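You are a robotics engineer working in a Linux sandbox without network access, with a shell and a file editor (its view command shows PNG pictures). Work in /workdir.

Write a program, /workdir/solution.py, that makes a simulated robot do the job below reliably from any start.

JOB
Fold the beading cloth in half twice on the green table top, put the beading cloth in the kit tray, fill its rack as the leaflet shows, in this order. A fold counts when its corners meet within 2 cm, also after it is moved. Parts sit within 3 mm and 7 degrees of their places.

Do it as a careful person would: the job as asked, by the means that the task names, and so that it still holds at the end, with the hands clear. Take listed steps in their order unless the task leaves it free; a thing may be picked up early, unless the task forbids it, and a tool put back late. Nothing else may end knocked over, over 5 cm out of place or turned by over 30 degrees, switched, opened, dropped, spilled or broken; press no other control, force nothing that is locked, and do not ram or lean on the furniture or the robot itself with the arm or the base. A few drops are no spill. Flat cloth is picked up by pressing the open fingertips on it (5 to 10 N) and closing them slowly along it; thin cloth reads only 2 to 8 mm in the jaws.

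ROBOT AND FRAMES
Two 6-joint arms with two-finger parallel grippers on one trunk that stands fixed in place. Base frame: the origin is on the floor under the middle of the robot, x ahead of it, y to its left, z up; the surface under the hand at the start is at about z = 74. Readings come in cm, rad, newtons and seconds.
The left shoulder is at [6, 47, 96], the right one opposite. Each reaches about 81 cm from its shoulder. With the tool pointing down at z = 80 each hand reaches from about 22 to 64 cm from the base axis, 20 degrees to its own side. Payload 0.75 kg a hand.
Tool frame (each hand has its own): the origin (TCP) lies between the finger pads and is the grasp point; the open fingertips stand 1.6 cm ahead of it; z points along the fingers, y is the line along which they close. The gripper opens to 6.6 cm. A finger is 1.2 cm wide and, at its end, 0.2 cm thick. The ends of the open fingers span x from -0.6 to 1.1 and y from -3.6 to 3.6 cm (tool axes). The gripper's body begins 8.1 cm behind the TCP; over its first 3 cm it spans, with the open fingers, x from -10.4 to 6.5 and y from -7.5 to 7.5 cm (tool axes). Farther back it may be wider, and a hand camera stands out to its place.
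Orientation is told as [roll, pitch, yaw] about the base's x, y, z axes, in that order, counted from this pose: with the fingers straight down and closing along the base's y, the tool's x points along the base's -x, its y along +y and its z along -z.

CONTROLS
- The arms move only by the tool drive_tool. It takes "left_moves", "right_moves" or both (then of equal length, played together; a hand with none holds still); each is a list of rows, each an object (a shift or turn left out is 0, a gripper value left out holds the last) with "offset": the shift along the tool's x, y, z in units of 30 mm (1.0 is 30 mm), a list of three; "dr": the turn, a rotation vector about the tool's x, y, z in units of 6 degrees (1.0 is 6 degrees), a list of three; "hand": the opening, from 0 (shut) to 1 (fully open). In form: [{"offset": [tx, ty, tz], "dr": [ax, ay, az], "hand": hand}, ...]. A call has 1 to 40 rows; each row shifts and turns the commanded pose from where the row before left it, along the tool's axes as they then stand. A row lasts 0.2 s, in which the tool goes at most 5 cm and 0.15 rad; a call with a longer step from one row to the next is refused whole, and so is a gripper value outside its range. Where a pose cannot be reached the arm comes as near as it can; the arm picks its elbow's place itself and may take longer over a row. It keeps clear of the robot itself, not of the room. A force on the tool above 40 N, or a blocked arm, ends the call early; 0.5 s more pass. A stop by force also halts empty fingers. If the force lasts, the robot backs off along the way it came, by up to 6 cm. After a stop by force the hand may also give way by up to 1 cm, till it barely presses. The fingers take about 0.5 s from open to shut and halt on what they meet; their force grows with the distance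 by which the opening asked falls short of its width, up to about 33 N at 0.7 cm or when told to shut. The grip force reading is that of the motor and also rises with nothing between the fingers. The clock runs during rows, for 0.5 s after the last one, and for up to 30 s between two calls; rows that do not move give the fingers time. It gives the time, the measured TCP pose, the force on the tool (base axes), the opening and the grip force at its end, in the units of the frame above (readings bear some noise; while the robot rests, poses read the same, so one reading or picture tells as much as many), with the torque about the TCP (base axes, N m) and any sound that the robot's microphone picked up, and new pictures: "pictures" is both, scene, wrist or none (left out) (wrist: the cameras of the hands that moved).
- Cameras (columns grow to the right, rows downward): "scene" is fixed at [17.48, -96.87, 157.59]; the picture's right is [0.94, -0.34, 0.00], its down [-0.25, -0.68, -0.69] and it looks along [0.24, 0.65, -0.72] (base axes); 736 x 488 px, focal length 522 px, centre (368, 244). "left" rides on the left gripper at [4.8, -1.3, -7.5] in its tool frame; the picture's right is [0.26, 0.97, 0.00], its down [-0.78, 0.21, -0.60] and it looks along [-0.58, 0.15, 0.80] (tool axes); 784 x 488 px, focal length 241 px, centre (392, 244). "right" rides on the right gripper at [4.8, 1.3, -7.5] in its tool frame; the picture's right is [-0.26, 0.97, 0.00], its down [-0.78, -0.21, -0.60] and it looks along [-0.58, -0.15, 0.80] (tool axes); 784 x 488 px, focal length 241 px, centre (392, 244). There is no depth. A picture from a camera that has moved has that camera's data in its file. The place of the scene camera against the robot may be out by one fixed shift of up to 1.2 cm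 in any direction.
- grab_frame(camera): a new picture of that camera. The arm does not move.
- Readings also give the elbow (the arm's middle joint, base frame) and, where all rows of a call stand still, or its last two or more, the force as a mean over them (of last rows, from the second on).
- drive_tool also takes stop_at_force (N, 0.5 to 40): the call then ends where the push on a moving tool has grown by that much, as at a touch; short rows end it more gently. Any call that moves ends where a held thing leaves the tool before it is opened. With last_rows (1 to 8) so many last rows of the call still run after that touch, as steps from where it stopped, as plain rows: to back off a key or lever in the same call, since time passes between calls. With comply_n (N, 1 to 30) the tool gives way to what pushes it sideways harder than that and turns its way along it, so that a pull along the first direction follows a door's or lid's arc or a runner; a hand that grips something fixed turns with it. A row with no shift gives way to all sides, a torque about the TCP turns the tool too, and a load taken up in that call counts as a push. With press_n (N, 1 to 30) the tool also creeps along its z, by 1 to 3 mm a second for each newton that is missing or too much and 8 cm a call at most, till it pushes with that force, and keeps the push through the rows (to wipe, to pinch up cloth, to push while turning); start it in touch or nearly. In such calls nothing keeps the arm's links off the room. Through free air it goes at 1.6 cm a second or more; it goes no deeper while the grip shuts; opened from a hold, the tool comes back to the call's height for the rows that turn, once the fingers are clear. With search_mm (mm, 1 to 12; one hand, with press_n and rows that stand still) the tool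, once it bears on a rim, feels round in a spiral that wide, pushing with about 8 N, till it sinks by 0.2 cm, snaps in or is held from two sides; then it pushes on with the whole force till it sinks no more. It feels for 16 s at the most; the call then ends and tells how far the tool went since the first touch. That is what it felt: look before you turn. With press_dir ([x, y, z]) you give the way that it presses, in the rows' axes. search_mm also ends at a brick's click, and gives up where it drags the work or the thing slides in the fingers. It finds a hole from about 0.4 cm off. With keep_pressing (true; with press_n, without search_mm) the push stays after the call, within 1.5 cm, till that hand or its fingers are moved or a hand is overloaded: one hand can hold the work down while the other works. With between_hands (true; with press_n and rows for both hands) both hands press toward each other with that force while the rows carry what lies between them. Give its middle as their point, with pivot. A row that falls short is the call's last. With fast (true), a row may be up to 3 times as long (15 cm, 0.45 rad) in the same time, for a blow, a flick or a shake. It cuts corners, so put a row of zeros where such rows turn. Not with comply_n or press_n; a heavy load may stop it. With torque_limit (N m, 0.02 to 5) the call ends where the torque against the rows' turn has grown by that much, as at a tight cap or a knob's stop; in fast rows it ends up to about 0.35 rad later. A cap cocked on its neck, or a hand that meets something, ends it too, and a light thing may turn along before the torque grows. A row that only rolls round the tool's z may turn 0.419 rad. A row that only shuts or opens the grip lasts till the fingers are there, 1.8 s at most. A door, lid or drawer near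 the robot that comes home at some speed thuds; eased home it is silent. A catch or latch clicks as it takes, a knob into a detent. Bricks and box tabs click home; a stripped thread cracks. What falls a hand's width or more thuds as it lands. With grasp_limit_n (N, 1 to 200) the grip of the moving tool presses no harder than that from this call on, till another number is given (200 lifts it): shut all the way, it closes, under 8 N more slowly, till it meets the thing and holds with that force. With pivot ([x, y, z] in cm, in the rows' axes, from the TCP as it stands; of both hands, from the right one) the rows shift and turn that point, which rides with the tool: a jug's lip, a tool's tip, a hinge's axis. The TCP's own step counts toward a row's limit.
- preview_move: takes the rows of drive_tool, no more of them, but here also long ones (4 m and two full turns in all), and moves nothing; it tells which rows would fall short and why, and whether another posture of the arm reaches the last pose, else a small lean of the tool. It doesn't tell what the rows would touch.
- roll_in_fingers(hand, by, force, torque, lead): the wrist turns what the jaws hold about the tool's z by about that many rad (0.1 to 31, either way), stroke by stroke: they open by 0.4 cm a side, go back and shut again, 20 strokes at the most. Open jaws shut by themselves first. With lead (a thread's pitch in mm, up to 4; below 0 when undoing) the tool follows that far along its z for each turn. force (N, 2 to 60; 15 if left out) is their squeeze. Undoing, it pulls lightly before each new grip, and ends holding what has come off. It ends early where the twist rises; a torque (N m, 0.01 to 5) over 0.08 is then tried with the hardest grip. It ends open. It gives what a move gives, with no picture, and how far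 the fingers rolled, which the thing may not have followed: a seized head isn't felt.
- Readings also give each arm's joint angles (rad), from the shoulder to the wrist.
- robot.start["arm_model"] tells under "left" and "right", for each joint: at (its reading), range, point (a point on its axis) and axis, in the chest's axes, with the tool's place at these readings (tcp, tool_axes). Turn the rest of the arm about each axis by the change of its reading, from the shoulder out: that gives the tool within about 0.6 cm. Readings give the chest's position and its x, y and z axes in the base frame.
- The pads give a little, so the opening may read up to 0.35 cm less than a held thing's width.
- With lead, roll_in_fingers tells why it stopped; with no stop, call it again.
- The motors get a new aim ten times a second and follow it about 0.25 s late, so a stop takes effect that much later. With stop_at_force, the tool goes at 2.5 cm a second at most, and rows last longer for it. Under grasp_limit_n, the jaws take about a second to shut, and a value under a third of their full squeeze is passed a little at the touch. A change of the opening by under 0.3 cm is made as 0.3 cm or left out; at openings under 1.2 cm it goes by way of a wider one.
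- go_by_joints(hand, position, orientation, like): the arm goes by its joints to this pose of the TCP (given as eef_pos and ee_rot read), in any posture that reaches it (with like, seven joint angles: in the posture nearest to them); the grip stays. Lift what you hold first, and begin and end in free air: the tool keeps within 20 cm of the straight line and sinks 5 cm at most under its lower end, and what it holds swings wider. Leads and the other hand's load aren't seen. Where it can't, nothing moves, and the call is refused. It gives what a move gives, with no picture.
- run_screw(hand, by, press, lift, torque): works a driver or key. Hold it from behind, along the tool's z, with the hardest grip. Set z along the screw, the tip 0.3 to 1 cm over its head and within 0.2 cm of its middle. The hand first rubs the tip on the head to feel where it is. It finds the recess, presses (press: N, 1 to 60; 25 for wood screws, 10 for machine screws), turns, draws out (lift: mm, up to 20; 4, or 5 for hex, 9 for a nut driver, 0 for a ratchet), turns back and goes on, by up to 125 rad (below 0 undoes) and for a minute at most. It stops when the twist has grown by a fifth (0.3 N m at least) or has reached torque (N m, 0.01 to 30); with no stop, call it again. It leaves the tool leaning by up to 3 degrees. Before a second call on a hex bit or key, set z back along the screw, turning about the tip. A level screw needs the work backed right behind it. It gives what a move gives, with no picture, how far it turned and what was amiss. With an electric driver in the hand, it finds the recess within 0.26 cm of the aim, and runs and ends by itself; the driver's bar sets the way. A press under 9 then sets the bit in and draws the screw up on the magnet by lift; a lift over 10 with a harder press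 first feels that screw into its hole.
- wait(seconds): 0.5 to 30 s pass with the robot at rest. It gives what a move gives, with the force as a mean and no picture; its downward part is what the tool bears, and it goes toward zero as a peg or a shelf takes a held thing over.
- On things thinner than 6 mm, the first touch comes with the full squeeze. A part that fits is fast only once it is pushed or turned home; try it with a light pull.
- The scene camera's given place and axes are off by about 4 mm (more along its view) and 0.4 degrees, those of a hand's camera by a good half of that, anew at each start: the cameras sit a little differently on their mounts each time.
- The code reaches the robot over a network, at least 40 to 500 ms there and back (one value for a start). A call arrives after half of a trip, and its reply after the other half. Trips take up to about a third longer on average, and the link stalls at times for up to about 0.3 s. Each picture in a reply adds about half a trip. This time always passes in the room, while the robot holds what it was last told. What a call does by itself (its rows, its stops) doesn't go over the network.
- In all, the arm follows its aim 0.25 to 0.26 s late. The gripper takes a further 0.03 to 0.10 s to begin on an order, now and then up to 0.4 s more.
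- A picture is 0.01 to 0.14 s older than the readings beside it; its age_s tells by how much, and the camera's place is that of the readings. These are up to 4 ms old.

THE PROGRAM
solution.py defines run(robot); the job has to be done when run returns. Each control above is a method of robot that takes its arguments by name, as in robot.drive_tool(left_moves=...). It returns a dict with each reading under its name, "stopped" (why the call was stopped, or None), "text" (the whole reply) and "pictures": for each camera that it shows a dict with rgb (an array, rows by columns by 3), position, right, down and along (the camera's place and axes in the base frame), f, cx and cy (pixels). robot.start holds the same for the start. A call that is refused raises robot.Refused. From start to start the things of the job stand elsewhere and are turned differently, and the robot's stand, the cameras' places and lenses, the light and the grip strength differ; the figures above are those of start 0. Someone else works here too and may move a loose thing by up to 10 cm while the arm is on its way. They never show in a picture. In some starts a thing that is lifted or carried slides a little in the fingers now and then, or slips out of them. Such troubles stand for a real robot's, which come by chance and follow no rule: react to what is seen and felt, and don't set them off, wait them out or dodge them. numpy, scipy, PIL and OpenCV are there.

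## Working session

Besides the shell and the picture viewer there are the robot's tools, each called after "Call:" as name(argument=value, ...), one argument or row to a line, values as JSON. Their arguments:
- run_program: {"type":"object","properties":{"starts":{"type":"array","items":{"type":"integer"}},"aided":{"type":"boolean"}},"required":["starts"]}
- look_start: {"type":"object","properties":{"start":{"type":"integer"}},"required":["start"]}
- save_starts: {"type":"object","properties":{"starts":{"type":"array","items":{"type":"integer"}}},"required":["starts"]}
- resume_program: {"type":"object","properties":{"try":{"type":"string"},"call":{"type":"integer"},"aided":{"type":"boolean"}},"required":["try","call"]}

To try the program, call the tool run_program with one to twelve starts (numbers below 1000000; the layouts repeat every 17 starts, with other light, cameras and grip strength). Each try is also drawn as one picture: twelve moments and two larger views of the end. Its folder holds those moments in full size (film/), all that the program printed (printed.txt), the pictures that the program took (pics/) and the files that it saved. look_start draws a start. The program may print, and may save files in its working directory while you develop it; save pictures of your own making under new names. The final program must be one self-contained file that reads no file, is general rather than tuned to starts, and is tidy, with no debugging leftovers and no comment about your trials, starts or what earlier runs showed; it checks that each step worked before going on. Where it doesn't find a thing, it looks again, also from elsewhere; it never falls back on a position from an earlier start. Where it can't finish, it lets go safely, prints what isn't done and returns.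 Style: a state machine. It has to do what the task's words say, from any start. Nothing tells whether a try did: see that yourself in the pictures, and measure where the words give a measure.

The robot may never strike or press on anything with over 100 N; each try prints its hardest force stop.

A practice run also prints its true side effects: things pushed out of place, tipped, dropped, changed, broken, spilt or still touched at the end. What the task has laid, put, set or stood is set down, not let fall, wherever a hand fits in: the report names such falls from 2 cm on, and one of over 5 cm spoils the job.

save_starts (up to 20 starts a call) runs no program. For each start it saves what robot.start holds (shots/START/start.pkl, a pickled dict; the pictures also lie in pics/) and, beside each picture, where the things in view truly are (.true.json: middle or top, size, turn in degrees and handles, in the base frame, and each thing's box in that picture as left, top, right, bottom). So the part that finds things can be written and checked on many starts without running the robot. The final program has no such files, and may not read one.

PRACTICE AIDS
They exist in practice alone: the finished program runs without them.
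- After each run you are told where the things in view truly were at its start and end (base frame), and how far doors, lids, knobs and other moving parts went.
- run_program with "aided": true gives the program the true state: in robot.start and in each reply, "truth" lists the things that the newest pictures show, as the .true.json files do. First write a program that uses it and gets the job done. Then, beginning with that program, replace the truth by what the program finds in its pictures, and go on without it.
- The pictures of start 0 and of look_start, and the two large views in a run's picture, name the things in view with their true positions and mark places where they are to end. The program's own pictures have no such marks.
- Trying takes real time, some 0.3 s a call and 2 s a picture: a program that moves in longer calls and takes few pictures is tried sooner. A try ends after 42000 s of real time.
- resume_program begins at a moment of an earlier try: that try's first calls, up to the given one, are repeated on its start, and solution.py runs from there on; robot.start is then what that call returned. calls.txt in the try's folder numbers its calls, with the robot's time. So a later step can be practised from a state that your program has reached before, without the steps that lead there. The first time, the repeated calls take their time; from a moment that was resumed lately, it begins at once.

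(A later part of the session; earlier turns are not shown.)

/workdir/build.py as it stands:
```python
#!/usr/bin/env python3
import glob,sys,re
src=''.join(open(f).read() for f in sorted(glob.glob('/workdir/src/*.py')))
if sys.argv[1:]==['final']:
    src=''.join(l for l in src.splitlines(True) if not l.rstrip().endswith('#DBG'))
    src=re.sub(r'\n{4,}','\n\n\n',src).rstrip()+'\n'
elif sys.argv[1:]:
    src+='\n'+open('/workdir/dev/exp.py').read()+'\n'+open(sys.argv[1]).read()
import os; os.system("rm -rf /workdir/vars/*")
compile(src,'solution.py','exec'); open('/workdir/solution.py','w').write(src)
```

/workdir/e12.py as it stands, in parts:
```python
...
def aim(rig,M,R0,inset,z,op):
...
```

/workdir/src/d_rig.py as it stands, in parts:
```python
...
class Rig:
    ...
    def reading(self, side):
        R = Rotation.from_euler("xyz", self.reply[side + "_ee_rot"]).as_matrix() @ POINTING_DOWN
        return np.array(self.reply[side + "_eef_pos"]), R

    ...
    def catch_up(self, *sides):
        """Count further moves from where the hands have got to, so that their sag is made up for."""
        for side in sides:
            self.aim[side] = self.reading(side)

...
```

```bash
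            best, share = other, more
    dbg("     held", best.foot, np.degrees(best.axis[:2]), "%.2f %.2f" % (share, votes / max(in_sight, 0.1)))  #DBG
    return best if share > 0.25 else part


def find_parts(view, world, names):''')
open('src/f_parts.py','a').write('\n') if not open('src/f_parts.py').read().endswith('\n') else None
sub(A,'''TIP = 1.65  # fingertips ahead of the TCP
''','''TIP = 1.65  # fingertips ahead of the TCP
PAD = np.array([0.25, 0.0, 0.8])  # the middle between the pads
PARKED = {side: (np.array([31.0, 29.0 * SIGN[side], 96.0]), POINTING_DOWN) for side in SIDES}
''')
E
cat > src/g_fold.py <<'E'


class Folder:
    """The moves that fold the cloth and lay it in the tray."""

    HALF = 16.2
    # The first fold's crease, as (distance from the hems, height[, opening]): laid down, then let go.
    LAY = ((5.5, 9.6), (9.0, 5.8), (12.0, 2.8), (14.5, 1.4))
    LET_GO = ((15.4, 1.4, 1.5), (16.6, 1.8, 3.0), (17.4, 3.0, 4.2), (17.4, 8.0, 4.2))

    def __init__(self, rig):
        self.rig, self.world = rig, rig.world

    def look(self, centre, folds):
        """The cloth and the right hand's view, from where a cloth with so many folds shows best."""
        centre = at_height(centre, TABLE_Z)
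        if folds == 2:
            above = reaching("right", centre - AHEAD * 0.5 + UP * 18, attitude(0.26), AHEAD)
            views = self.rig.look({"right": [(*above, JAW)], **self.aside("left")})
            del_left = views.pop("left", None)  #DBG
            z = float(self.world.floor(centre)) + 0.8
            return Cloth([views["right"]], centre, z, span=26), views["right"]
        back, apart, height = ((9.0, 17.0, 22.0), (3.0, 10.5, 19.0))[folds]
        spots = {side: centre + [-back, apart * SIGN[side], height - TIP] for side in SIDES}
        views = self.rig.look({side: [(*reaching(side, spot, attitude(0), AHEAD, 58.5), 4.2)] for side, spot in spots.items()})
        return Cloth(views.values(), centre, TABLE_Z + 0.1 + 0.2 * folds, span=36), views["right"]

    def aside(self, side):
        return {side: [PARKED[side]]} if norm(self.rig.pose(side)[0] - PARKED[side][0]) > 6 else {}

    def closing(self, side, start, shift=np.zeros(3), pace=0.33, still=6):
        """Rows that shut the jaws slowly; the hand moves along shift as far as each finger does."""
        widths = np.linspace(start, 1.15, int((start - 1.15) / pace) + 1)
        along = self.rig.row_axes(side, shift) / 3
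        steps = [(w, (widths[0] - widths[1]) / 2) for w in widths[1:]] + [(0.0, 0.09)] * still
        return [{"hand": float(w / JAW), "offset": (along * d).tolist(), "dr": [0, 0, 0.1 * (-1) ** i]}
                for i, (w, d) in enumerate(steps)]

    def slide(self, side, shift, pace):
        count = int(norm(shift) / pace) + 1
        return [{"offset": (self.rig.row_axes(side, shift) / count / 3).tolist()}] * count + [{}]

    def let_go(self, sides):
        """Open the fingers where they are and lift them clear."""
        poses = {side: self.rig.pose(side) for side in sides}
        self.rig.move({side: [(p, R, 4.2), (p, R, 4.2), (p + UP * 8, R)] for side, (p, R) in poses.items()}, step=2.0)

    # The first fold: both hands lift the middle line, and the halves hang down alike.

    def aim_at_middle(self, cloth):
        """Poses for pinching both ends of the middle line, each found by the hand's own camera."""
        spots = {side: cloth.rim(cloth.centre, SIGN[side] * cloth.left) - SIGN[side] * cloth.left * 1.8 for side in SIDES}
        yaws, insets = {"left": -np.pi, "right": 0.0}, {"left": 1.3, "right": 1.6}

        def poses(z, most):
            line = unit(spots["left"] - spots["right"])
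            return {side: reaching(side, at_height(spots[side], z), attitude(yaws[side] + heading(line)),
                                   np.cross(line, UP), most) for side in SIDES}

        for _ in range(4):
            views = self.rig.look({side: [pose] for side, pose in poses(TABLE_Z + 12, 58.0).items()}, jaw=4.2, rest=1)
            line, middle, steady = unit(spots["left"] - spots["right"]), (spots["left"] + spots["right"]) / 2, True
            for side, view in views.items():
                seen = Cloth([view], middle, span=30)
                ends = np.argsort(-SIGN[side] * seen.corners @ line)[:2]
                a, b = seen.corners[ends]
                if abs(norm(b - a) - CLOTH_SIDE) > 4:
                    return None
                out = np.cross(UP, unit(b - a))
                out *= np.sign(out @ line) * SIGN[side]
                spot = seen.rim((a + b) / 2 - out * 4, out) - out * insets[side]
                steady &= seen.sure[ends].all() and norm(spot - spots[side]) < 2.5
                spots[side] = spot
                dbg("own", side, a, b, seen.sure[ends], spot)  #DBG
            if steady:
                break
        return poses(TABLE_Z + 0.2, 58.5)

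    def gather(self, grips):
        """Press the open fingertips on the cloth and shut them; returns whether both hands have it."""
        rig = self.rig
        rig.settle({side: (p + UP * 0.9, R) for side, (p, R) in grips.items()}, within=0.25, tries=3)
        rig.press(dict.fromkeys(SIDES, 5), 6)
        rig.press(dict.fromkeys(SIDES, 6), 8, comply_n=1)
        for _ in range(3):
            if not rig.press({side: self.closing(side, max(rig.opening(side), 1.5), still=4) for side in SIDES}, 6):
                break
        return min(map(rig.opening, SIDES)) >= 0.15

    def first_fold(self, cloth):
        """Fold the cloth toward the robot; returns where its middle should be now, or None."""
        rig, world = self.rig, self.world
        grips = self.aim_at_middle(cloth)
        if not grips:
            return None
        if not self.gather(grips):
            self.let_go(SIDES)
            return None
        tips = {side: at_height(rig.tip(side), TABLE_Z) for side in SIDES}
        middle, line = (tips["left"] + tips["right"]) / 2, unit(tips["left"] - tips["right"])
        half = norm(tips["left"] - middle) - 0.2
        square = turn(UP * wrap(np.pi / 2 - heading(line), np.pi))

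        beside_tray = world.tray[1] + TRAY_HALF + 17.5
        y = min(-4.5, max(middle[1], beside_tray)) if beside_tray < -4.5 else max(beside_tray, -2.0)
        edge = from_frame(world.table, [-TABLE_HALF[0], into_frame(world.table, [25.0, y, 0.0])[1], 0.0])[0]
        hem = np.array([max(29.0, edge + 4.5), y, TABLE_Z])
        start = max(21.0, edge - 3.5) - hem[0]
        overhang = hem[0] + start < edge - 2.5  # the hems then come onto the table over its edge

        def lifted(side, z):
            return reaching(side, middle + SIGN[side] * half * line + UP * z, grips[side][1], line, 58.0)

        def crease(side, x, z, *jaw):
            return (*reaching(side, hem + [x, SIGN[side] * half, z], square @ grips[side][1], LEFT), *jaw)

        heights = (20.0, 20.0, 20.0, 17.0, 12.5 if overhang else 15.6)
        rig.move({side: [lifted(side, 12), lifted(side, 20)] + [crease(side, start, z) for z in heights]
                  for side in SIDES}, step=2.8, rest=2)
        rig.catch_up(*SIDES)
        rig.move({side: [crease(side, *step) for step in ((2.0, 12.2 if overhang else 13.0), *self.LAY)]
                  for side in SIDES}, step=1.8, rest=1)
        rig.move({side: [crease(side, *step) for step in self.LET_GO] for side in SIDES}, step=1.2)
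        rig.move({side: [(hem + [10, 14 * SIGN[side], 14], attitude(-SIGN[side] * 0.8))] for side in SIDES})
        return hem + AHEAD * self.HALF / 2

    # The second fold: the right hand lays the strip's right end on its left end.

    def nip(self, edge, inward):
        """Take both layers at an edge; returns how far inside it they are held, or None."""
        rig, width = self.rig, 4.8
        R = attitude(heading(inward) - np.pi / 2, np.radians(2.5), heading(inward))
        p = at_height(edge + inward * (width / 2 - 0.7), TABLE_Z + 0.15) - R[:, 2] * TIP
        rig.move({"right": [(p + UP * 4, R)]}, jaw=width)
        rig.settle({"right": (p + UP * 1.1, R)}, within=0.2, tries=3)
        rig.press({"right": 4}, 12)
        rig.press({"right": 6}, 12, comply_n=1)
        bite = (rig.tip("right") - edge) @ inward + width / 2
        rig.press({"right": self.closing("right", width, inward)}, 12)  # the inner finger stays put
        return bite if rig.opening("right") >= 0.15 else None

    @staticmethod
    def low(spot, z, R, *jaw):
        """A pose of the right hand whose lower fingertip is z above a spot."""
        p, Q = reaching("right", spot + UP * z, R, np.cross(R[:, 1], UP))
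        return (p + UP * abs(Q[2, 1]) * sum(jaw) / 2, Q, *jaw)

    def second_fold(self, strip, view):
        """Fold the strip to the left; returns where its middle should be now, or None."""
        rig, along = self.rig, 9.2  # the grip's distance from the hems
        left = unit(strip.corners[0] - strip.corners[1])
        ahead = np.cross(left, UP)
        R = attitude(heading(ahead))

        def strip_in(view, z):
            return Cloth([view], strip.centre, TABLE_Z + z, span=28)

        near = strip_in(view, 0.2)
        edge = near.rim(near.corners[1] + ahead * along + left * 5, -left)
        rig.move({"left": [PARKED["left"]], "right": [(edge + left * 1.7 + UP * 9, R)]})
        bite = self.nip(edge, left)
        if bite is None:
            self.let_go(["right"])
            return None

        # A strip whose left end is out of reach is drawn to the right as it is lifted.
        held = at_height(rig.tip("right"), TABLE_Z)
        draw = max(0.0, held[1] + CLOTH_SIDE - bite - max(self.world.tray[1] + TRAY_HALF + 17.5, 0.0))
        arc = ((1, 4), (4 - draw / 2, 9), (7 - draw, 12), (12 - draw, 13))
        view = rig.look({"right": [self.low(held + left * y, z, R) for y, z in arc]}, step=2.0)["right"]
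        far = at_height(strip_in(view, 0.3).corners[3], TABLE_Z)
        corner = far - ahead * self.HALF
        left = unit(left - ahead * np.clip(-(corner - held + ahead * along) @ ahead / 26, -0.2, 0.2))
        ahead = np.cross(left, UP)
        R = attitude(heading(ahead))
        goal = corner + ahead * (along - 0.6) - left * (bite - 0.3)
        view = rig.look({"right": [self.low(goal - left * 8, 9, R)]}, step=2.0, rest=1)["right"]
        rig.catch_up("right")
        corner = np.array([far[0] - self.HALF, strip_in(view, 0.25).rim(far - AHEAD * 12.5 - LEFT * 4, LEFT)[1], TABLE_Z])
        goal = corner + ahead * (along - 0.3) - left * (bite - 0.5)
        lean = abs(self.low(goal, 1.7, R)[1][2, 1])
        goal -= left * 0.5 * min(1.0, lean / 0.2)  # a leaning hand lays the end farther
        rig.move({"right": [self.low(goal - left * 2, 3.6, R), self.low(goal, 1.7, R)]}, step=1.5, rest=1)
        release = ((0.6, 1.7, 1.5), (1.8, 1.8, 3.5), (1.8, 1.8, 3.5), (2.5, 8.0, 3.5))
        rig.move({"right": [self.low(goal + left * y, z, R, jaw) for y, z, jaw in release]}, step=1.2)
        return corner + (AHEAD - LEFT) * self.HALF / 2

    def smooth(self, packet):
        """Stroke a turned-back corner out with the shut fingers."""
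        R, corner = attitude(heading(packet.ahead)), at_height(packet.corners[0], TABLE_Z)
        way = [self.low(corner + packet.ahead * x - packet.left * y, z, R, 0.0) for x, y, z in
               ((6.5, 7.5, 7.0), (6.5, 7.5, 1.8), (13.0, 2.0, 1.8), (18.0, -2.0, 2.4), (18.0, -2.0, 8.0))]
        self.rig.move({"right": way[:2]}, step=2.5, rest=1)
        self.rig.catch_up("right")
        self.rig.move({"right": way[2:]}, step=1.5)

    # Stowing: one finger slides under the crease, so that the layers keep their places.

    def lack_of_room(self, packet):
        """How much too close to the tray the packet lies for the hand to get under it."""
        return self.world.tray[1] + TRAY_HALF + 16 - packet.rim(packet.centre, -packet.left)[1]

    def draw_away(self, packet):
        """Draw the packet away from the tray under the left fingertips; returns its new middle."""
        rig, shift = self.rig, LEFT * self.lack_of_room(packet)
        spot = at_height(packet.rim(packet.centre, -packet.left) + packet.left * 10.5, TABLE_Z)
        out = heading(spot - shoulder("left"))
        R = attitude(out + np.pi / 2, np.radians(32), out)
        p = spot - R[:, 2] * TIP
        rig.move({"left": [(p + UP * 12 + LEFT * 4, R, 0.0), (p + UP * 5, R), (p + UP * 2.2, R)],
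                  "right": [(at_height(spot - LEFT * 24, 92.0), attitude(0))] * 3}, rest=1)
        rig.press({"left": 6}, 4)
        rig.press({"left": self.slide("left", shift, 1.0)}, 4)
        p, R = rig.pose("left")
        rig.move({"left": [(p + UP * 5, R), (p + UP * 12 + LEFT * 10, R)]}, step=2.8)
        return packet.centre + shift

    @staticmethod
    def leaning(spot, z, yaw, lean, *jaw):
        R = attitude(yaw, lean, yaw + np.pi / 2)
        return (spot + UP * z - R[:, 2] * TIP, R, *jaw)

    def stow(self, packet):
        """Carry the packet into the tray; returns where its middle should be now, or None."""
        rig, tray = self.rig, self.world.tray
        lean, width, bite, left = np.radians(40), 4.0, 3.2, packet.left
        crease, yaw = at_height(packet.rim(packet.centre, -left), TABLE_Z), heading(packet.ahead)
        p, R = self.leaning(crease - left, 0.0, yaw, lean)
        p = p + R[:, 1] * width / 2
        rig.move({"right": [(p + UP * 9, R), (p + UP * 4, R)]}, jaw=width)
        rig.settle({"right": (p + UP * 0.9, R)}, within=0.25, tries=2)
        rig.press({"right": 5}, 4)
        rig.press({"right": self.slide("right", left * (1 + bite - width * np.cos(lean)), 0.4)}, 4)
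        rig.press({"right": self.closing("right", width, left * np.cos(lean) - UP * np.sin(lean), 0.31)}, 4)
        p, R = rig.pose("right")
        rig.move({"right": [(p + UP, R), (p + UP * 2.2, R)]}, step=1.0, rest=2)
        if rig.opening("right") < 0.15:
            self.let_go(["right"])
            return None

        held, across = at_height(rig.tip("right"), TABLE_Z), toward(tray[2] + np.pi / 2)
        goal = from_frame(tray, [WELL[0], -6.2, TABLE_Z])
        gate = from_frame(tray, [WELL[0] + 0.5, 10.8, TABLE_Z])
        swing = np.clip(wrap(heading(gate - held) + np.pi / 2), -0.6, 0.6)
        rig.move({"right": [self.leaning(held, 4, yaw, lean), self.leaning(0.6 * held + 0.4 * gate, 7, 0.6 * swing, lean),
                            self.leaning(gate, 7, 0.4 * swing, lean)]}, step=2.0, rest=1)
        rig.move({"right": [self.leaning(goal + across * y, z, tray[2], lean) for y, z in ((10, 6.5), (4, 5.0))]},
                 step=2.0, rest=1)
        rig.catch_up("right")
        rig.move({"right": [self.leaning(goal, 2.1, tray[2], 0.4)]}, step=1.5, rest=1)
        release = ((0.1, 2.0, 1.6), (0.4, 2.2, 3.4), (1.4, 4.0, 3.8), (2.5, 9.0, 3.8))
        rig.move({"right": [self.leaning(goal - across * y, z, tray[2], 0.4, jaw) for y, z, jaw in release]}, step=1.2)
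        return from_frame(tray, [*WELL, TABLE_Z])
E
cat > src/h_handle.py <<'E'


def hand_points(opening):
    """Points all over the outside of a gripper, in the tool frame."""
    hulls = [place_finger(hull, opening, sign) for hull in FINGER_HULLS for sign in (1, -1)] + list(BODY_HULLS)
    points = np.vstack([np.linspace(hull[:, None], hull[None], 7).reshape(-1, 3) for hull in hulls])
    return np.unique(points.round(1), axis=0)


class Handler:
    """Finds the loose parts, picks them up, stands them on the table and seats them in the rack."""

    CLEAR_Z = 84.0  # carried at this height, a part's foot passes over everything
    HOVER_Z = 84.0  # the TCP's height for a close look
    REACH = 58.0
    LOOKOUTS = (("left", 30, 30, 98), ("left", 42, 32, 98), ("left", 54, 32, 96), ("right", 30, -10, 96),
                ("left", 36, 48, 98), ("right", 44, -16, 96), ("right", 26, -36, 94), ("left", 22, 20, 96),
                ("left", 52, 50, 96), ("right", 44, -46, 96))

    def __init__(self, rig):
        self.rig, self.world = rig, rig.world
        self.known = {}  # the loose parts as last seen

    def note(self, view):
        """Remember the loose parts that a picture shows, and return them."""
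        taken = self.world.filled | {part.name for part in self.rig.held.values() if part}
        found = find_parts(view, self.world, [name for name in SEATS if name not in taken])
        for name, part in found.items():
            old = self.known.get(name)
            if not old or part.range < max(old.range, 25) or norm(part.middle - old.middle) > 5:
                self.known[name] = part
        dbg("     found", *[f"{n} {p.middle[:2]} {'' if p.upright else 'LYING'} {p.score:.1f};" for n, p in found.items()])  #DBG
        return found

    def search(self, name):
        """Look around until the part shows; returns whether it did."""
        for side, *spot in self.LOOKOUTS:
            if name in self.note(self.travel(side, np.array(spot, float), attitude(0), JAW)):
                return True
        return False

    def lowest(self, side, R):
        """How far the fingers, or what they hold, hang below the TCP."""
        part = self.rig.held[side]
        ends = [R @ part.at(z) - UP * part.radius * norm((R @ part.axis)[:2]) for z in (0, part.height)] if part else []
        return max([TIP] + [-end[2] for end in ends])

    def raised(self, side, p, R):
        return at_height(p, max(p[2], self.CLEAR_Z + self.lowest(side, R))), R

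    def travel(self, side, p, R, *jaw):
        """Go up, across and down to a pose while the other hand makes way; returns the view from there."""
        rig, other = self.rig, SIDES[side == "left"]
        up, over = self.raised(side, *rig.pose(side)), self.raised(side, p, R)
        ways = {side: [up, up, (*over, *jaw), over, (p, R)]}
        if norm(rig.pose(other)[0] - PARKED[other][0]) > 6:
            ways[other] = [self.raised(other, *rig.pose(other))] * 2 + [PARKED[other]] * 3
        rig.move(ways, rest=1, pictures="wrist")
        rig.catch_up(side)
        return rig.view(side)

    def easiest(self, side, poses, opening, name):
        """Of these poses, the one that suits the arm and leaves the hand room; None where none will do."""
        others = [part for part in self.known.values() if part.name != name] + self.world.on_rack()
        hand, rated = hand_points(opening), []
        for p, R in poses:
            twist = abs(wrap(heading(R[:, 1]) - np.pi / 2 - heading(p - shoulder(side))))
            if twist > 1.9 or stretch(side, p, R) > self.REACH or stretch(side, *self.raised(side, p, R)) > self.REACH + 1.5:
                continue
            points = p + hand @ R.T
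            room = min([(points[:, 2] - self.world.floor(points)).min() + 1.3]
                       + [-part.depth_of(points).max() for part in others if norm(part.middle - p) < 18])
            if room > 0.1:
                rated.append((0.15 * twist + 1.5 * np.arccos(min(-R[2, 2], 1.0)) - min(room, 1.2), p, R))
        return min(rated, key=lambda item: item[0])[1:] if rated else None

    @staticmethod
    def width(part):
        return 2 * part.radius + 2.2

    @staticmethod
    def grip(part, R):
        """Where the TCP goes to take a part: the fingertips must stay above the rack when it is seated."""
        _, foot, _ = SEATS[part.name]
        return part.at(max(part.height - 1.7, max(RACK_Z - foot, 0.0) * 0.75 + 1.3)) - R @ PAD

    def plan(self, part):
        """The hand and the tool axes for taking a part, or None."""
        for side, leans in (("right", (0,)), ("left", (0, 6, 12, 18, 24, 30)), ("right", (8, 16, 24, 32))):
            axes = [attitude(yaw, lean, yaw) for yaw in np.radians(np.arange(0, 360, 15)) for lean in np.radians(leans)]
            pose = self.easiest(side, [(self.grip(part, R), R) for R in axes], self.width(part), part.name)
            if pose:
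                return side, pose[1]
        return None

    def pick(self, name):
        """Take a known part; returns the hand that holds it, or None where that has to be tried anew."""
        rig, part = self.rig, self.known[name]
        plan = self.plan(part)
        if not plan:
            del self.known[name]
            return None
        side, R = plan
        view = self.travel(side, at_height(self.grip(part, R), self.HOVER_Z), R, self.width(part))
        seen = self.note(view).get(name)
        if not seen:
            del self.known[name]
            return None
        if norm(seen.middle - part.middle) > 2.5 or not self.easiest(side, [(self.grip(seen, R), R)], self.width(part), name):
            return None
        for _ in range(3):
            p = self.grip(seen, R)
            rig.settle({side: (at_height(p, self.HOVER_Z), R)}, within=0.25, tries=2)
            view = rig.look({side: [(p, R)]}, step=2.0, rest=1)[side]
            seen, share = settled_on_edges(seen.matched(view, (AHEAD, LEFT)), view)
            off = R.T @ (self.grip(seen, R) - rig.pose(side)[0])
            dbg("AT", name, side, off, "%.2f" % share)  #DBG
            if share < 0.25 or (abs(off) < [0.35, 0.5, 0.5]).all():
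                break
            rig.move({side: [(at_height(rig.pose(side)[0], self.HOVER_Z + 1), R)]}, step=2.0)
        rig.jaws(side, 0.0)
        del self.known[name]
        if abs(rig.opening(side) - (2 * part.radius - 0.2)) > 0.5:
            self.release(side, part)
            return None
        held = seen.into(*view.tool)
        rig.held[side] = held.moved(-LEFT * held.middle[1])
        rig.aim[side] = rig.reading(side)
        return side

    def release(self, side, part):
        rig = self.rig
        rig.held[side] = None
        rig.jaws(side, self.width(part))
        p, R = rig.pose(side)
        rig.catch_up(side)
        rig.move({side: [(p + UP * 2, R), (at_height(p, max(p[2] + 4, self.HOVER_Z + 2)), R)]}, step=2.0, rest=1, pictures="wrist")
        return rig.view(side)

    def upright(self, side, foot, yaw):
        """The pose, with about this yaw, that holds the part upright with its foot at a point."""
        part, R = self.rig.held[side], self.rig.pose(side)[1]
        R = turn_onto(R @ part.axis, UP) @ R
        R = turn(UP * (yaw + np.pi / 2 - heading(R[:, 1]))) @ R
        return foot - R @ part.foot, R

    def clear_spots(self, side):
        """Free places on the table for a part from this hand, the best first; both hands' ground comes first."""
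        spots = level_grid((24, -30), (56, 40), 2.0, TABLE_Z).reshape(-1, 3)
        free = self.world.on_table(spots, 5.0) & ~self.world.in_tray(spots, 7.0)
        for part in self.known.values():
            free &= norm(spots - at_height(part.middle, TABLE_Z)) > 7.0
        spots = spots[free]
        far = np.max([norm((spots - shoulder(hand))[:, :2]) for hand in SIDES], axis=0)
        return spots[np.argsort(np.maximum(far, 55.0) + 0.05 * abs(spots[:, 0] - 38))]

    def stand(self, side):
        """Stand the held part on the table where the right hand reaches it."""
        rig, part = self.rig, self.rig.held[side]
        for spot in self.clear_spots(side)[:40]:
            poses = [self.upright(side, spot, yaw) for yaw in np.radians(np.arange(0, 360, 15))]
            pose = self.easiest(side, poses, self.width(part), part.name)
            if pose:
                break
        else:
            raise Trouble(f"there is no room to set down the {part.name}")
        yaw = heading(pose[1][:, 1]) - np.pi / 2
        self.travel(side, *self.upright(side, spot + UP * 3.0, yaw))
        rig.move({side: [self.upright(side, spot + UP * 0.8, yaw)]}, step=1.5, rest=1)
        rig.press({side: 6}, 3)
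        part = rig.held[side].out_of(*rig.pose(side))
        dbg("STOOD", part.name, part.foot, np.degrees(part.axis[:2]))  #DBG
        self.known[part.name] = Part(part.name, at_height(part.foot, TABLE_Z))
        self.known[part.name].range = np.inf
        self.note(self.release(side, part))

    def seat(self):
        """Put the part in the right hand in its place; returns whether it went in."""
        rig, world = self.rig, self.world
        name = rig.held["right"].name
        _, floor, entry = SEATS[name]

        def over(z):
            return self.upright("right", at_height(world.seat(name).foot, z), world.tray[2] + np.pi / 2)

        def miss():
            return rig.held["right"].out_of(*rig.pose("right")).foot - world.seat(name).foot

        world.doubt_tray(0.15)
        if self.travel("right", *over(PIN_Z + 1.7)).tray_share < 0.35:
            return False
        for attempt in range(3):
            for _ in range(4):
                rig.settle({"right": over(entry + 0.7)}, tries=1, pictures="wrist")
                rig.view("right")
                dbg("OVER", name, miss(), np.degrees(rig.held["right"].out_of(*rig.pose("right")).axis[:2]))  #DBG
                if norm(miss()[:2]) < 0.06:
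                    break
            rig.press({"right": int(3 * (entry - floor) + 6)}, 4)
            dbg("PRESSED", name, miss())  #DBG
            if miss()[2] > 0.6:
                rig.press({"right": 3}, 6, search_mm=3)
                dbg("SEARCHED", name, miss(), rig.reply["text"][:200].replace("\n", " "))  #DBG
            if miss()[2] < 0.6:
                world.filled.add(name)
                return self.sits(name, self.release("right", rig.held["right"]))
            p, R = rig.pose("right")
            rig.move({"right": [(p + UP * (entry + 2.5 - floor - miss()[2]), R)]}, step=1.5)
            world.doubt_tray(0.3)
        return False

    def sits(self, name, view):
        """Whether a picture shows the part in its place; if not it counts as loose again."""
        seat = self.world.seat(name)
        part, share = seat.fitted(view, (0.2, 0.2, 0.2, 0.03, 0.03, 0.002))
        votes, in_sight = part.match(view)
        dbg("SITS", name, part.foot - seat.foot, np.degrees(part.axis[:2]), "%.2f %.1f/%.1f" % (share, votes, in_sight))  #DBG
        if share < 0.2 or votes < -0.3 * in_sight or norm(part.middle - seat.middle) > 0.6:
            self.world.filled.discard(name)
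        return name in self.world.filled
E
cat > src/i_job.py <<'E'


# ------------------------------------------------------------------ the job

class State(Enum):
    CALIBRATE = auto()
    FIND_TRAY = auto()
    INSPECT_CLOTH = auto()
    FIRST_FOLD = auto()
    SECOND_FOLD = auto()
    SMOOTH = auto()
    MAKE_ROOM = auto()
    STOW = auto()
    NEXT_PART = auto()
    SEARCH = auto()
    PICK = auto()
    STAND = auto()
    SEAT = auto()
    RECOVER = auto()
    FINISH = auto()


class Job:
    """The state machine: each state is the method of its name and returns the next state."""

    TRIES = {State.INSPECT_CLOTH: 24, State.NEXT_PART: 30, State.PICK: 14, State.RECOVER: 8}

    def __init__(self, robot):
        self.robot, self.rig = robot, Rig(robot)
        self.world, self.folder, self.handler = self.rig.world, Folder(self.rig), Handler(self.rig)
        self.cloth = self.view = None  # the cloth as last seen, and the right hand's view of it
        self.centre, self.folds, self.stowed = None, 0, False
        self.part = None  # the name of the part whose turn it is
        self.tries = Counter()

    def run(self):
        state = State.CALIBRATE
        try:
            while state is not State.FINISH:
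                dbg("STATE", state.name, self.part or "")  #DBG
                self.tries[state, self.part] += 1
                if self.tries[state, self.part] > self.TRIES.get(state, 6):
                    raise Trouble(f"the step '{state.name.lower().replace('_', ' ')}' keeps failing")
                try:
                    state = getattr(self, state.name.lower())()
                except (Interrupted, self.robot.Refused) as event:
                    dbg("EVENT", event)  #DBG
                    state = State.RECOVER
        except Trouble as trouble:
            print(f"Stopping: {trouble}.")
        self.finish()

    def calibrate(self):
        rig, world = self.rig, self.world
        rig.drive({side: [{"hand": 1.0}] for side in SIDES}, pictures="both")
        for side in SIDES:
            shot = View(rig.reply["pictures"][side]), rig.opening(side)
            world.mount[side] = mounted_camera(side, fit_mount(side, [shot]))
        if not world.find_table([View(rig.reply["pictures"]["scene"])] + [rig.view(side) for side in SIDES]):
            rig.move({side: [PARKED[side]] for side in SIDES})
            return State.CALIBRATE
        return State.FIND_TRAY

    def find_tray(self):
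        rig, world = self.rig, self.world
        views = [rig.view(side) for side in SIDES if side in rig.reply["pictures"] and not world.tray_found]
        x, y = ((28, -27), (22, -38), (34, -16))[(self.tries[State.FIND_TRAY, self.part] - 1) % 3]
        ways = {side: [self.handler.raised(side, *rig.pose(side))] for side in SIDES}
        ways["left"].append((np.array([33.0, 20.0, 96.0]), attitude(-0.3)))
        ways["right"].append((np.array([x, y, 96.0]), attitude(0)))
        world.tray_found = False
        views += rig.look(ways).values()
        pose = world.search_tray(views)
        if pose is None:
            return State.FIND_TRAY
        world.set_tray(pose)
        if rig.view("right").rack_fit < 10 and not world.filled:
            return State.FIND_TRAY
        dbg("table", world.table, "tray", world.tray)  #DBG
        if self.centre is None:
            self.cloth = Cloth(views, at_height(world.table, 0.0) - AHEAD * 8)
            self.centre = self.cloth.centre
            if self.cloth.folds == 0:
                return State.FIRST_FOLD
        return State.NEXT_PART if self.stowed else State.INSPECT_CLOTH

    def inspect_cloth(self):
        """Look at the cloth and choose the step that it needs next."""
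        cloth, self.view = self.folder.look(self.centre, self.folds)
        dbg("CLOTH", cloth.folds, cloth.size, round(cloth.area), cloth.centre, self.centre, cloth.sure * 1); corners(self.rig, f"look{self.folds}")  #DBG
        if cloth.area < 100:
            self.centre = None
            return State.FIND_TRAY
        expected = cloth.folds == self.folds and norm((cloth.centre - self.centre)[:2]) < 4
        self.cloth, self.centre = cloth, cloth.centre
        if not expected:
            self.folds = cloth.folds if cloth.folds is not None else int(np.argmin(abs(cloth.area - np.array([1000, 520, 260]))))
            return State.INSPECT_CLOTH
        if cloth.folds < 2:
            return (State.FIRST_FOLD, State.SECOND_FOLD)[cloth.folds]
        if self.world.in_tray(cloth.corners).all():
            self.stowed = True
            return State.NEXT_PART
        if cloth.has_ear(self.view) and self.tries[State.SMOOTH, None] < 2:
            return State.SMOOTH
        return State.MAKE_ROOM if self.folder.lack_of_room(cloth) > 1.5 else State.STOW

    def expect(self, centre, folds):
        """After a move with the cloth: where to look for it and for how many folds."""
        if centre is not None:
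            self.centre, self.folds = centre, folds
        return State.INSPECT_CLOTH

    def first_fold(self):
        return self.expect(self.folder.first_fold(self.cloth), 1)

    def second_fold(self):
        return self.expect(self.folder.second_fold(self.cloth, self.view), 2)

    def smooth(self):
        self.folder.smooth(self.cloth)
        return State.INSPECT_CLOTH

    def make_room(self):
        return self.expect(self.folder.draw_away(self.cloth), 2)

    def stow(self):
        return self.expect(self.folder.stow(self.cloth), 2)

    def holder(self):
        return next((side for side in SIDES if self.rig.held[side]), None)

    def next_part(self):
        """Choose the leaflet's next part and the step that it needs."""
        self.part = next((name for name in SEATS if name not in self.world.filled), None)
        side = self.holder()
        if side:
            straight = self.rig.held[side].axis[2] < -0.9
            return State.SEAT if side == "right" and straight else State.STAND
        if self.part is None:
            return State.FINISH
        return State.PICK if self.part in self.handler.known else State.SEARCH

    def search(self):
        return State.PICK if self.handler.search(self.part) else State.SEARCH

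    def pick(self):
        self.handler.pick(self.part)
        return State.NEXT_PART

    def stand(self):
        self.handler.stand(self.holder())
        return State.NEXT_PART

    def seat(self):
        return State.NEXT_PART if self.handler.seat() or not self.holder() else State.FIND_TRAY

    def recover(self):
        """After a cut-short move: free the hands from the cloth, lift them and look anew."""
        rig = self.rig
        rig.catch_up(*SIDES)
        if not self.world.tray_found:
            return State.FIND_TRAY if self.world.table_found else State.CALIBRATE
        if not self.stowed:
            self.folder.let_go(SIDES)
            return State.INSPECT_CLOTH
        rig.move({side: [self.handler.raised(side, *rig.pose(side))] for side in SIDES}, step=2.0)
        return State.NEXT_PART

    def finish(self):
        """Set down what is held, clear the hands away and tell what is not done."""
        rig = self.rig
        try:
            if self.holder():
                self.handler.stand(self.holder())
            rig.move({side: [self.handler.raised(side, *rig.pose(side)), (*PARKED[side], JAW)] for side in SIDES})
        except (Trouble, Interrupted, self.robot.Refused) as event:
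            print(f"The hands could not be cleared away: {event}.")
        undone = ["fold the cloth twice"] * (self.folds < 2) + ["put the cloth in the tray"] * (not self.stowed)
        undone += [f"put the {name} in the rack" for name in SEATS if name not in self.world.filled]
        print("Not done: " + ", ".join(undone) + "." if undone else "The job is done.")
        dbg("UNDONE", undone)  #DBG


def corners(rig, tag=""):  #DBG
    for t in [t for t in (rig.truth or []) if t["name"] == "beading cloth"][:1]:  #DBG
        dbg(tag, "TRUE", t["own_corners"], t["top_z"], t["lies_open"])  #DBG
def run(robot):  #DBG
    try:  #DBG
        Job(robot).run()  #DBG
    except Exception:  #DBG
        import traceback; dbg("CRASH", traceback.format_exc()[-700:].replace("\n", " | "))  #DBG
def _run(robot):  #DBG
    pass  #DBG
E
python3 - <<'E'
s=open('/workdir/src/i_job.py').read()
i=s.index('def corners(rig')
s=s[:i]+'''def run(robot):
    Job(robot).run()
def corners(rig, tag=""):  #DBG
    for t in [t for t in (rig.truth or []) if t["name"] == "beading cloth"][:1]:  #DBG
        dbg(tag, "TRUE", t["own_corners"], t["top_z"], t["lies_open"])  #DBG
def run(robot):  #DBG
    try:  #DBG
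        Job(robot).run()  #DBG
    except Exception:  #DBG
        import traceback; dbg("CRASH", traceback.format_exc()[-700:].replace("\\n", " | "))  #DBG
'''
open('/workdir/src/i_job.py','w').write(s)
s=open('/workdir/src/g_fold.py').read().replace('            del_left = views.pop("left", None)  #DBG\n','')
open('/workdir/src/g_fold.py','w').write(s)
E
./build.py && sed -i 's/^    inner=white.*$/    inner=c.has_ear(v); side=c.folds or 0/' t17.py && sed -i "s/    if VERB: print(\*a)/    if VERB: print(*a)/" dev/load.py && OMP_NUM_THREADS=1 python3 t17.py | sed -e 's/seen [0-9.]* //g' | tr '|' '\n' | grep -E "inner 1|side [01]" | cut -c1-100
```

```text
024_34 FOLD2 inner 1.0 side 2.00 [14.62 17.26] 205 [0 0 1 1] 
 024_35 FOLD2 inner 1.0 side 2.00 [15.51 17.46] 215 [0 0 1 1]
024_36 FOLD2 inner 1.0 side 2.00 [15.48 17.41] 216 [0 0 1 1] 
024_38 FOLD2 inner 1.0 side 2.00 [15.45 16.5 ] 204 [0 0 1 1] 
 024_39 FOLD2 inner 1.0 side 0.00 [14.4  17.41] 199 [0 0 1 1]
024_40 FOLD2 inner 1.0 side 2.00 [16.   17.58] 250 [0 0 1 1] 
 024_44 FOLD2 inner 1.0 side 2.00 [16.58 17.23] 243 [0 0 1 1]
 024_46 FOLD2 inner 1.0 side 2.00 [14.55 17.25] 208 [0 0 1 1]
024_47 FOLD2 inner 1.0 side 2.00 [16.13 17.05] 253 [0 0 1 0] 
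```

```bash
cd /workdir && python3 - <<'E'
def sub(f,a,b):
    s=open(f).read(); assert s.count(a)==1,(f,a,s.count(a)); open(f,'w').write(s.replace(a,b))
G='src/g_fold.py'
sub(G,'shift=np.zeros(3), pace=0.33, still=6)','shift=np.zeros(3), pace=0.33, creep=0.083, still=6)')
sub(G,'[(0.0, 0.09)] * still','[(0.0, creep)] * still')
sub(G,'UP * np.sin(lean), 0.31)','UP * np.sin(lean), 0.31, 0.05)')
sub('src/h_handle.py','        rig.aim[side] = rig.reading(side)\n','        rig.catch_up(side)\n')
E
./build.py && tail -3 runs/027_start0/calls.txt
```

```text
56 137.4 s drive_tool
57 140.1 s drive_tool
58 142.0 s drive_tool
```

Call:
resume_program(
  try="027_start0",
  call=58,
  aided=true,
)

```text
start 0: the program ran to its end; ended at 784 s after 244 calls; force stops 0; side effects: none; picture: runs/029_start0/film.png
truly, at the start (base frame, cm): beading cloth middle [44.0, -3.5, 74.1], its own corners [[25.8, 11.6, 74.1], [28.9, -20.6, 74.1], [61.1, -18.0, 74.1], [58.0, 14.2, 74.1]], 100% lying open; green table top top [54.5, -2.0, 74.0], turned -90.0 degrees; kit tray top [50.0, -35.5, 74.5], turned -90.0 degrees; sample tube middle [43.9, 29.5, 77.2], turned -24.0 degrees; sample tube middle [60.3, 28.6, 77.2], turned 61.0 degrees; sample tube middle [33.1, 22.4, 77.2], turned 148.0 degrees; needle case middle [43.4, 19.3, 77.2], turned -96.0 degrees; thread bobbin middle [27.0, 18.9, 75.1], turned 99.0 degrees; thread bobbin middle [48.9, 23.3, 75.1], turned 152.0 degrees; beeswax cake middle [55.8, 21.7, 75.7], turned -166.0 degrees; kit tray middle [46.0, -35.5, 77.5], turned -90.0 degrees
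truly, at the end (base frame, cm): beading cloth middle [49.2, -35.5, 75.0], its own corners [[41.5, -27.1, 74.8], [41.5, -27.8, 74.9], [41.5, -28.4, 75.3], [41.8, -27.8, 74.6]], 26% lying open; green table top top [54.5, -2.0, 74.0], turned -90.0 degrees; kit tray top [50.1, -35.7, 74.5], turned -89.0 degrees; sample tube middle [33.5, -26.1, 77.8], turned -21.0 degrees; sample tube middle [33.5, -30.0, 77.8], turned 47.0 degrees; sample tube middle [33.6, -33.9, 77.8], turned 164.0 degrees; needle case middle [33.7, -37.6, 77.8], turned -89.0 degrees; thread bobbin middle [33.7, -41.2, 77.5], turned 129.0 degrees; thread bobbin middle [33.8, -41.3, 79.7], turned 153.0 degrees; beeswax cake middle [33.8, -45.5, 76.3], turned -164.0 degrees; kit tray middle [46.1, -35.8, 77.5], turned -89.0 degrees
The job is done.
```

View /workdir/runs/029_start0/film.png

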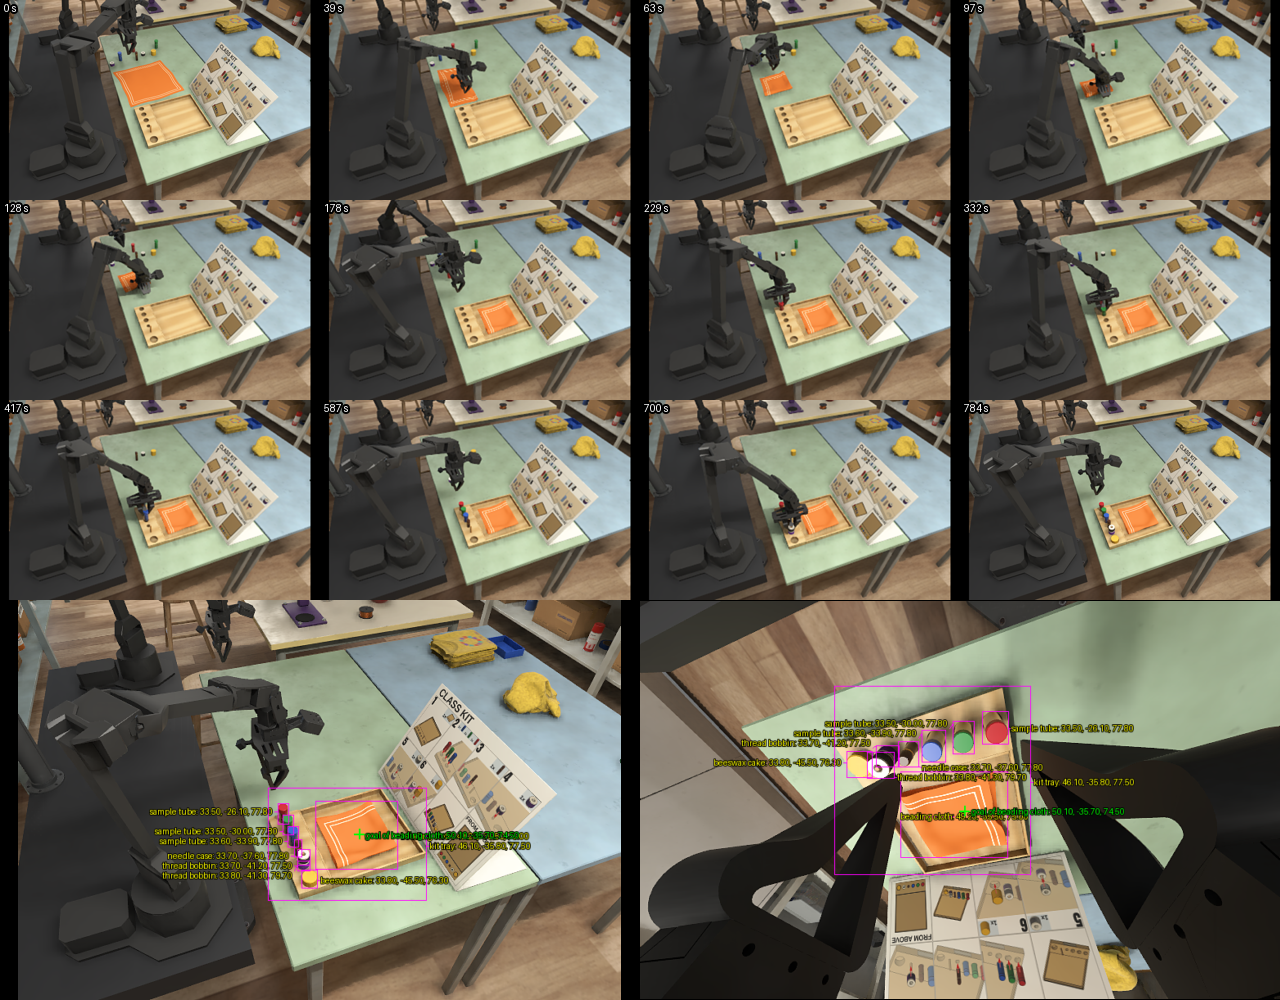

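```bash
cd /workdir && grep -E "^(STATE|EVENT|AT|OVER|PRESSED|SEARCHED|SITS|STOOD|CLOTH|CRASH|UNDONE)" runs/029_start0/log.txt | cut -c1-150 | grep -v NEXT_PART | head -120
```

```text
STATE CALIBRATE 
STATE FIND_TRAY 
STATE FIND_TRAY 
STATE INSPECT_CLOTH 
CLOTH None [17.85 20.7 ] 293 [ 49.89 -35.49  74.1 ] [ 51.55 -35.55  74.1 ] [1 1 1 1]
STATE INSPECT_CLOTH 
CLOTH 2 [16.2  16.35] 251 [ 49.28 -35.26  75.3 ] [ 49.89 -35.49  74.1 ] [0 0 1 0]
STATE SEARCH red tube
STATE PICK red tube
AT red tube left [ 0.03 -0.04  0.07] 0.58
STATE STAND red tube
STOOD red tube [33.9  -0.22 74.13] [-0.16  0.13]
STATE PICK red tube
AT red tube right [-0.01  0.07  0.03] 0.48
STATE SEAT red tube
OVER red tube [-0.05 -0.14  2.76] [0.05 0.09]
OVER red tube [0.05 0.07 2.79] [0.12 0.09]
OVER red tube [0.1  0.05 2.78] [-0.13 -0.  ]
OVER red tube [-0.1  -0.46  2.67] [0.25 2.14]
PRESSED red tube [-0.03 -0.38  0.73]
SEARCHED red tube [ 0.02 -0.45  0.35] t: 229.4 left_eef_pos: [31.45, 29.04, 95.71] left_ee_rot: [0.03, -0.037, -0.098] left_wrist_force: [0.8, -1.2, -
SITS red tube [0.03 0.16 0.19] [ 0.2  -2.12] 0.74 8.5/10.2
STATE PICK green tube
AT green tube left [0.49 0.22 1.1 ] 0.73
AT green tube left [0.15 0.02 0.14] 0.56
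STATE STAND green tube
STOOD green tube [33.7   0.01 74.1 ] [-0.   -0.23]
STATE PICK green tube
AT green tube right [ 0.28 -0.02  0.51] 0.49
AT green tube right [ 0.36 -0.05  0.77] 0.47
AT green tube right [0.27 0.06 0.96] 0.52
STATE SEARCH green tube
STATE PICK green tube
AT green tube right [0.17 0.17 0.21] 0.49
STATE SEAT green tube
OVER green tube [-0.01 -0.    2.79] [0.9  0.55]
PRESSED green tube [-0.   -0.08  0.85]
SEARCHED green tube [ 0.04 -0.16  0.32] t: 331.8 left_eef_pos: [30.27, 29.85, 97.7] left_ee_rot: [0.018, -0.044, -0.073] left_wrist_force: [1.2, -0.7,
SITS green tube [0.03 0.06 0.18] [-0.06 -1.37] 0.67 4.0/9.9
STATE PICK blue tube
AT blue tube left [0.19 0.02 0.01] 0.49
STATE STAND blue tube
STOOD blue tube [34.06 -0.1  74.01] [-0.39 -0.26]
STATE PICK blue tube
AT blue tube right [0.24 0.04 0.65] 0.54
AT blue tube right [0.42 0.1  1.04] 0.61
AT blue tube right [0.23 0.08 0.85] 0.51
STATE SEARCH blue tube
STATE PICK blue tube
AT blue tube right [-0.05  0.23  0.26] 0.56
STATE SEAT blue tube
OVER blue tube [-0.08  0.02  2.66] [1.08 0.8 ]
OVER blue tube [ 0.05 -0.1   2.77] [-0.01  0.73]
OVER blue tube [-0.06  0.12  2.77] [ 0.68 -1.24]
OVER blue tube [-0.05 -0.02  2.56] [ 0.38 -0.2 ]
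PRESSED blue tube [0.16 0.07 2.28]
SEARCHED blue tube [-0.11 -0.5   0.51] t: 427.1 left_eef_pos: [30.64, 29.7, 97.53] left_ee_rot: [0.019, -0.035, -0.091] left_wrist_force: [2.4, -1.7, 
SITS blue tube [0.02 0.11 0.2 ] [ 0.08 -1.43] 0.69 3.5/9.9
STATE PICK needle case
AT needle case left [ 0.25  0.07 -0.05] 0.89
STATE STAND needle case
STOOD needle case [34.18 -0.35 74.07] [-0.78  0.47]
STATE PICK needle case
AT needle case right [ 0.15 -0.06  0.82] 0.86
AT needle case right [ 0.15 -0.01  0.25] 0.79
STATE SEAT needle case
OVER needle case [-0.13  0.02  2.85] [-0.17  0.24]
OVER needle case [-0.23  0.04  2.72] [0.23 0.18]
OVER needle case [ 0.2  -0.03  2.77] [-0.15 -0.31]
OVER needle case [-0.06  0.08  2.68] [ 0.1  -0.11]
PRESSED needle case [-0.04 -0.02  0.77]
SEARCHED needle case [0.06 0.02 0.3 ] t: 500.4 left_eef_pos: [31.69, 28.55, 95.88] left_ee_rot: [0.031, -0.033, -0.098] left_wrist_force: [0.5, -0.6, 
SITS needle case [0.07 0.25 0.13] [-0.31 -2.93] 0.75 3.9/5.1
STATE PICK purple bobbin
AT purple bobbin left [ 0.12 -0.15 -0.09] 0.80
STATE STAND purple bobbin
STOOD purple bobbin [34.   -0.02 74.16] [-0.08 -0.15]
STATE PICK purple bobbin
AT purple bobbin right [0.2  0.1  0.72] 0.84
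AT purple bobbin right [ 0.26 -0.01  0.83] 0.79
AT purple bobbin right [0.5  0.04 1.03] 0.83
STATE SEARCH purple bobbin
STATE PICK purple bobbin
AT purple bobbin right [0.28 0.17 0.51] 0.75
AT purple bobbin right [0.09 0.06 0.7 ] 0.83
AT purple bobbin right [0.46 0.09 1.03] 0.84
STATE SEARCH purple bobbin
STATE PICK purple bobbin
AT purple bobbin right [ 0.06  0.13 -0.03] 0.77
STATE SEAT purple bobbin
OVER purple bobbin [-0.02 -0.02  5.32] [-0.26 -0.41]
PRESSED purple bobbin [ 0.07 -0.14  2.31]
SEARCHED purple bobbin [-0.01 -0.19 -0.08] t: 629.1 left_eef_pos: [31.06, 29.59, 98.63] left_ee_rot: [0.021, -0.052, -0.089] left_wrist_force: [0.3, -
SITS purple bobbin [-0.08  0.06 -0.12] [0.58 1.59] 0.78 3.5/8.0
STATE PICK black bobbin
AT black bobbin left [ 0.17 -0.12  0.26] 0.77
STATE STAND black bobbin
STOOD black bobbin [33.73 -0.07 74.14] [-0.08 -0.27]
STATE PICK black bobbin
AT black bobbin right [0.26 0.2  0.49] 0.83
STATE SEAT black bobbin
OVER black bobbin [0.06 0.02 3.14] [-0.12 -0.  ]
OVER black bobbin [0.03 0.06 2.99] [-0.04  0.2 ]
OVER black bobbin [-0.01  0.07  3.16] [-0.35 -0.04]
OVER black bobbin [ 0.03 -0.03  3.1 ] [0.49 0.03]
PRESSED black bobbin [ 0.06 -0.09  1.  ]
SEARCHED black bobbin [ 0.21 -0.14 -0.48] t: 699.7 left_eef_pos: [31.66, 28.67, 95.64] left_ee_rot: [0.026, -0.038, -0.086] left_wrist_force: [1.9, -1
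SITS black bobbin [ 0.07  0.01 -0.15] [0.53 0.02] 0.85 5.4/8.0
STATE PICK wax
AT wax left [ 0.17 -0.02  0.39] 0.82
STATE STAND wax
STOOD wax [33.95 -0.08 74.2 ] [-0.19 -0.25]
STATE PICK wax
AT wax right [0.19 0.13 0.71] 0.82
AT wax right [ 0.15 -0.03  0.24] 0.77
STATE SEAT wax
OVER wax [-0.05  0.14  2.73] [-0.08  0.15]
OVER wax [0.02 0.17 2.77] [-0.01 -0.61]
OVER wax [-0.07 -0.04  2.61] [-0.23 -0.2 ]
OVER wax [ 0.11 -0.21  2.74] [-0.17 -0.06]
```

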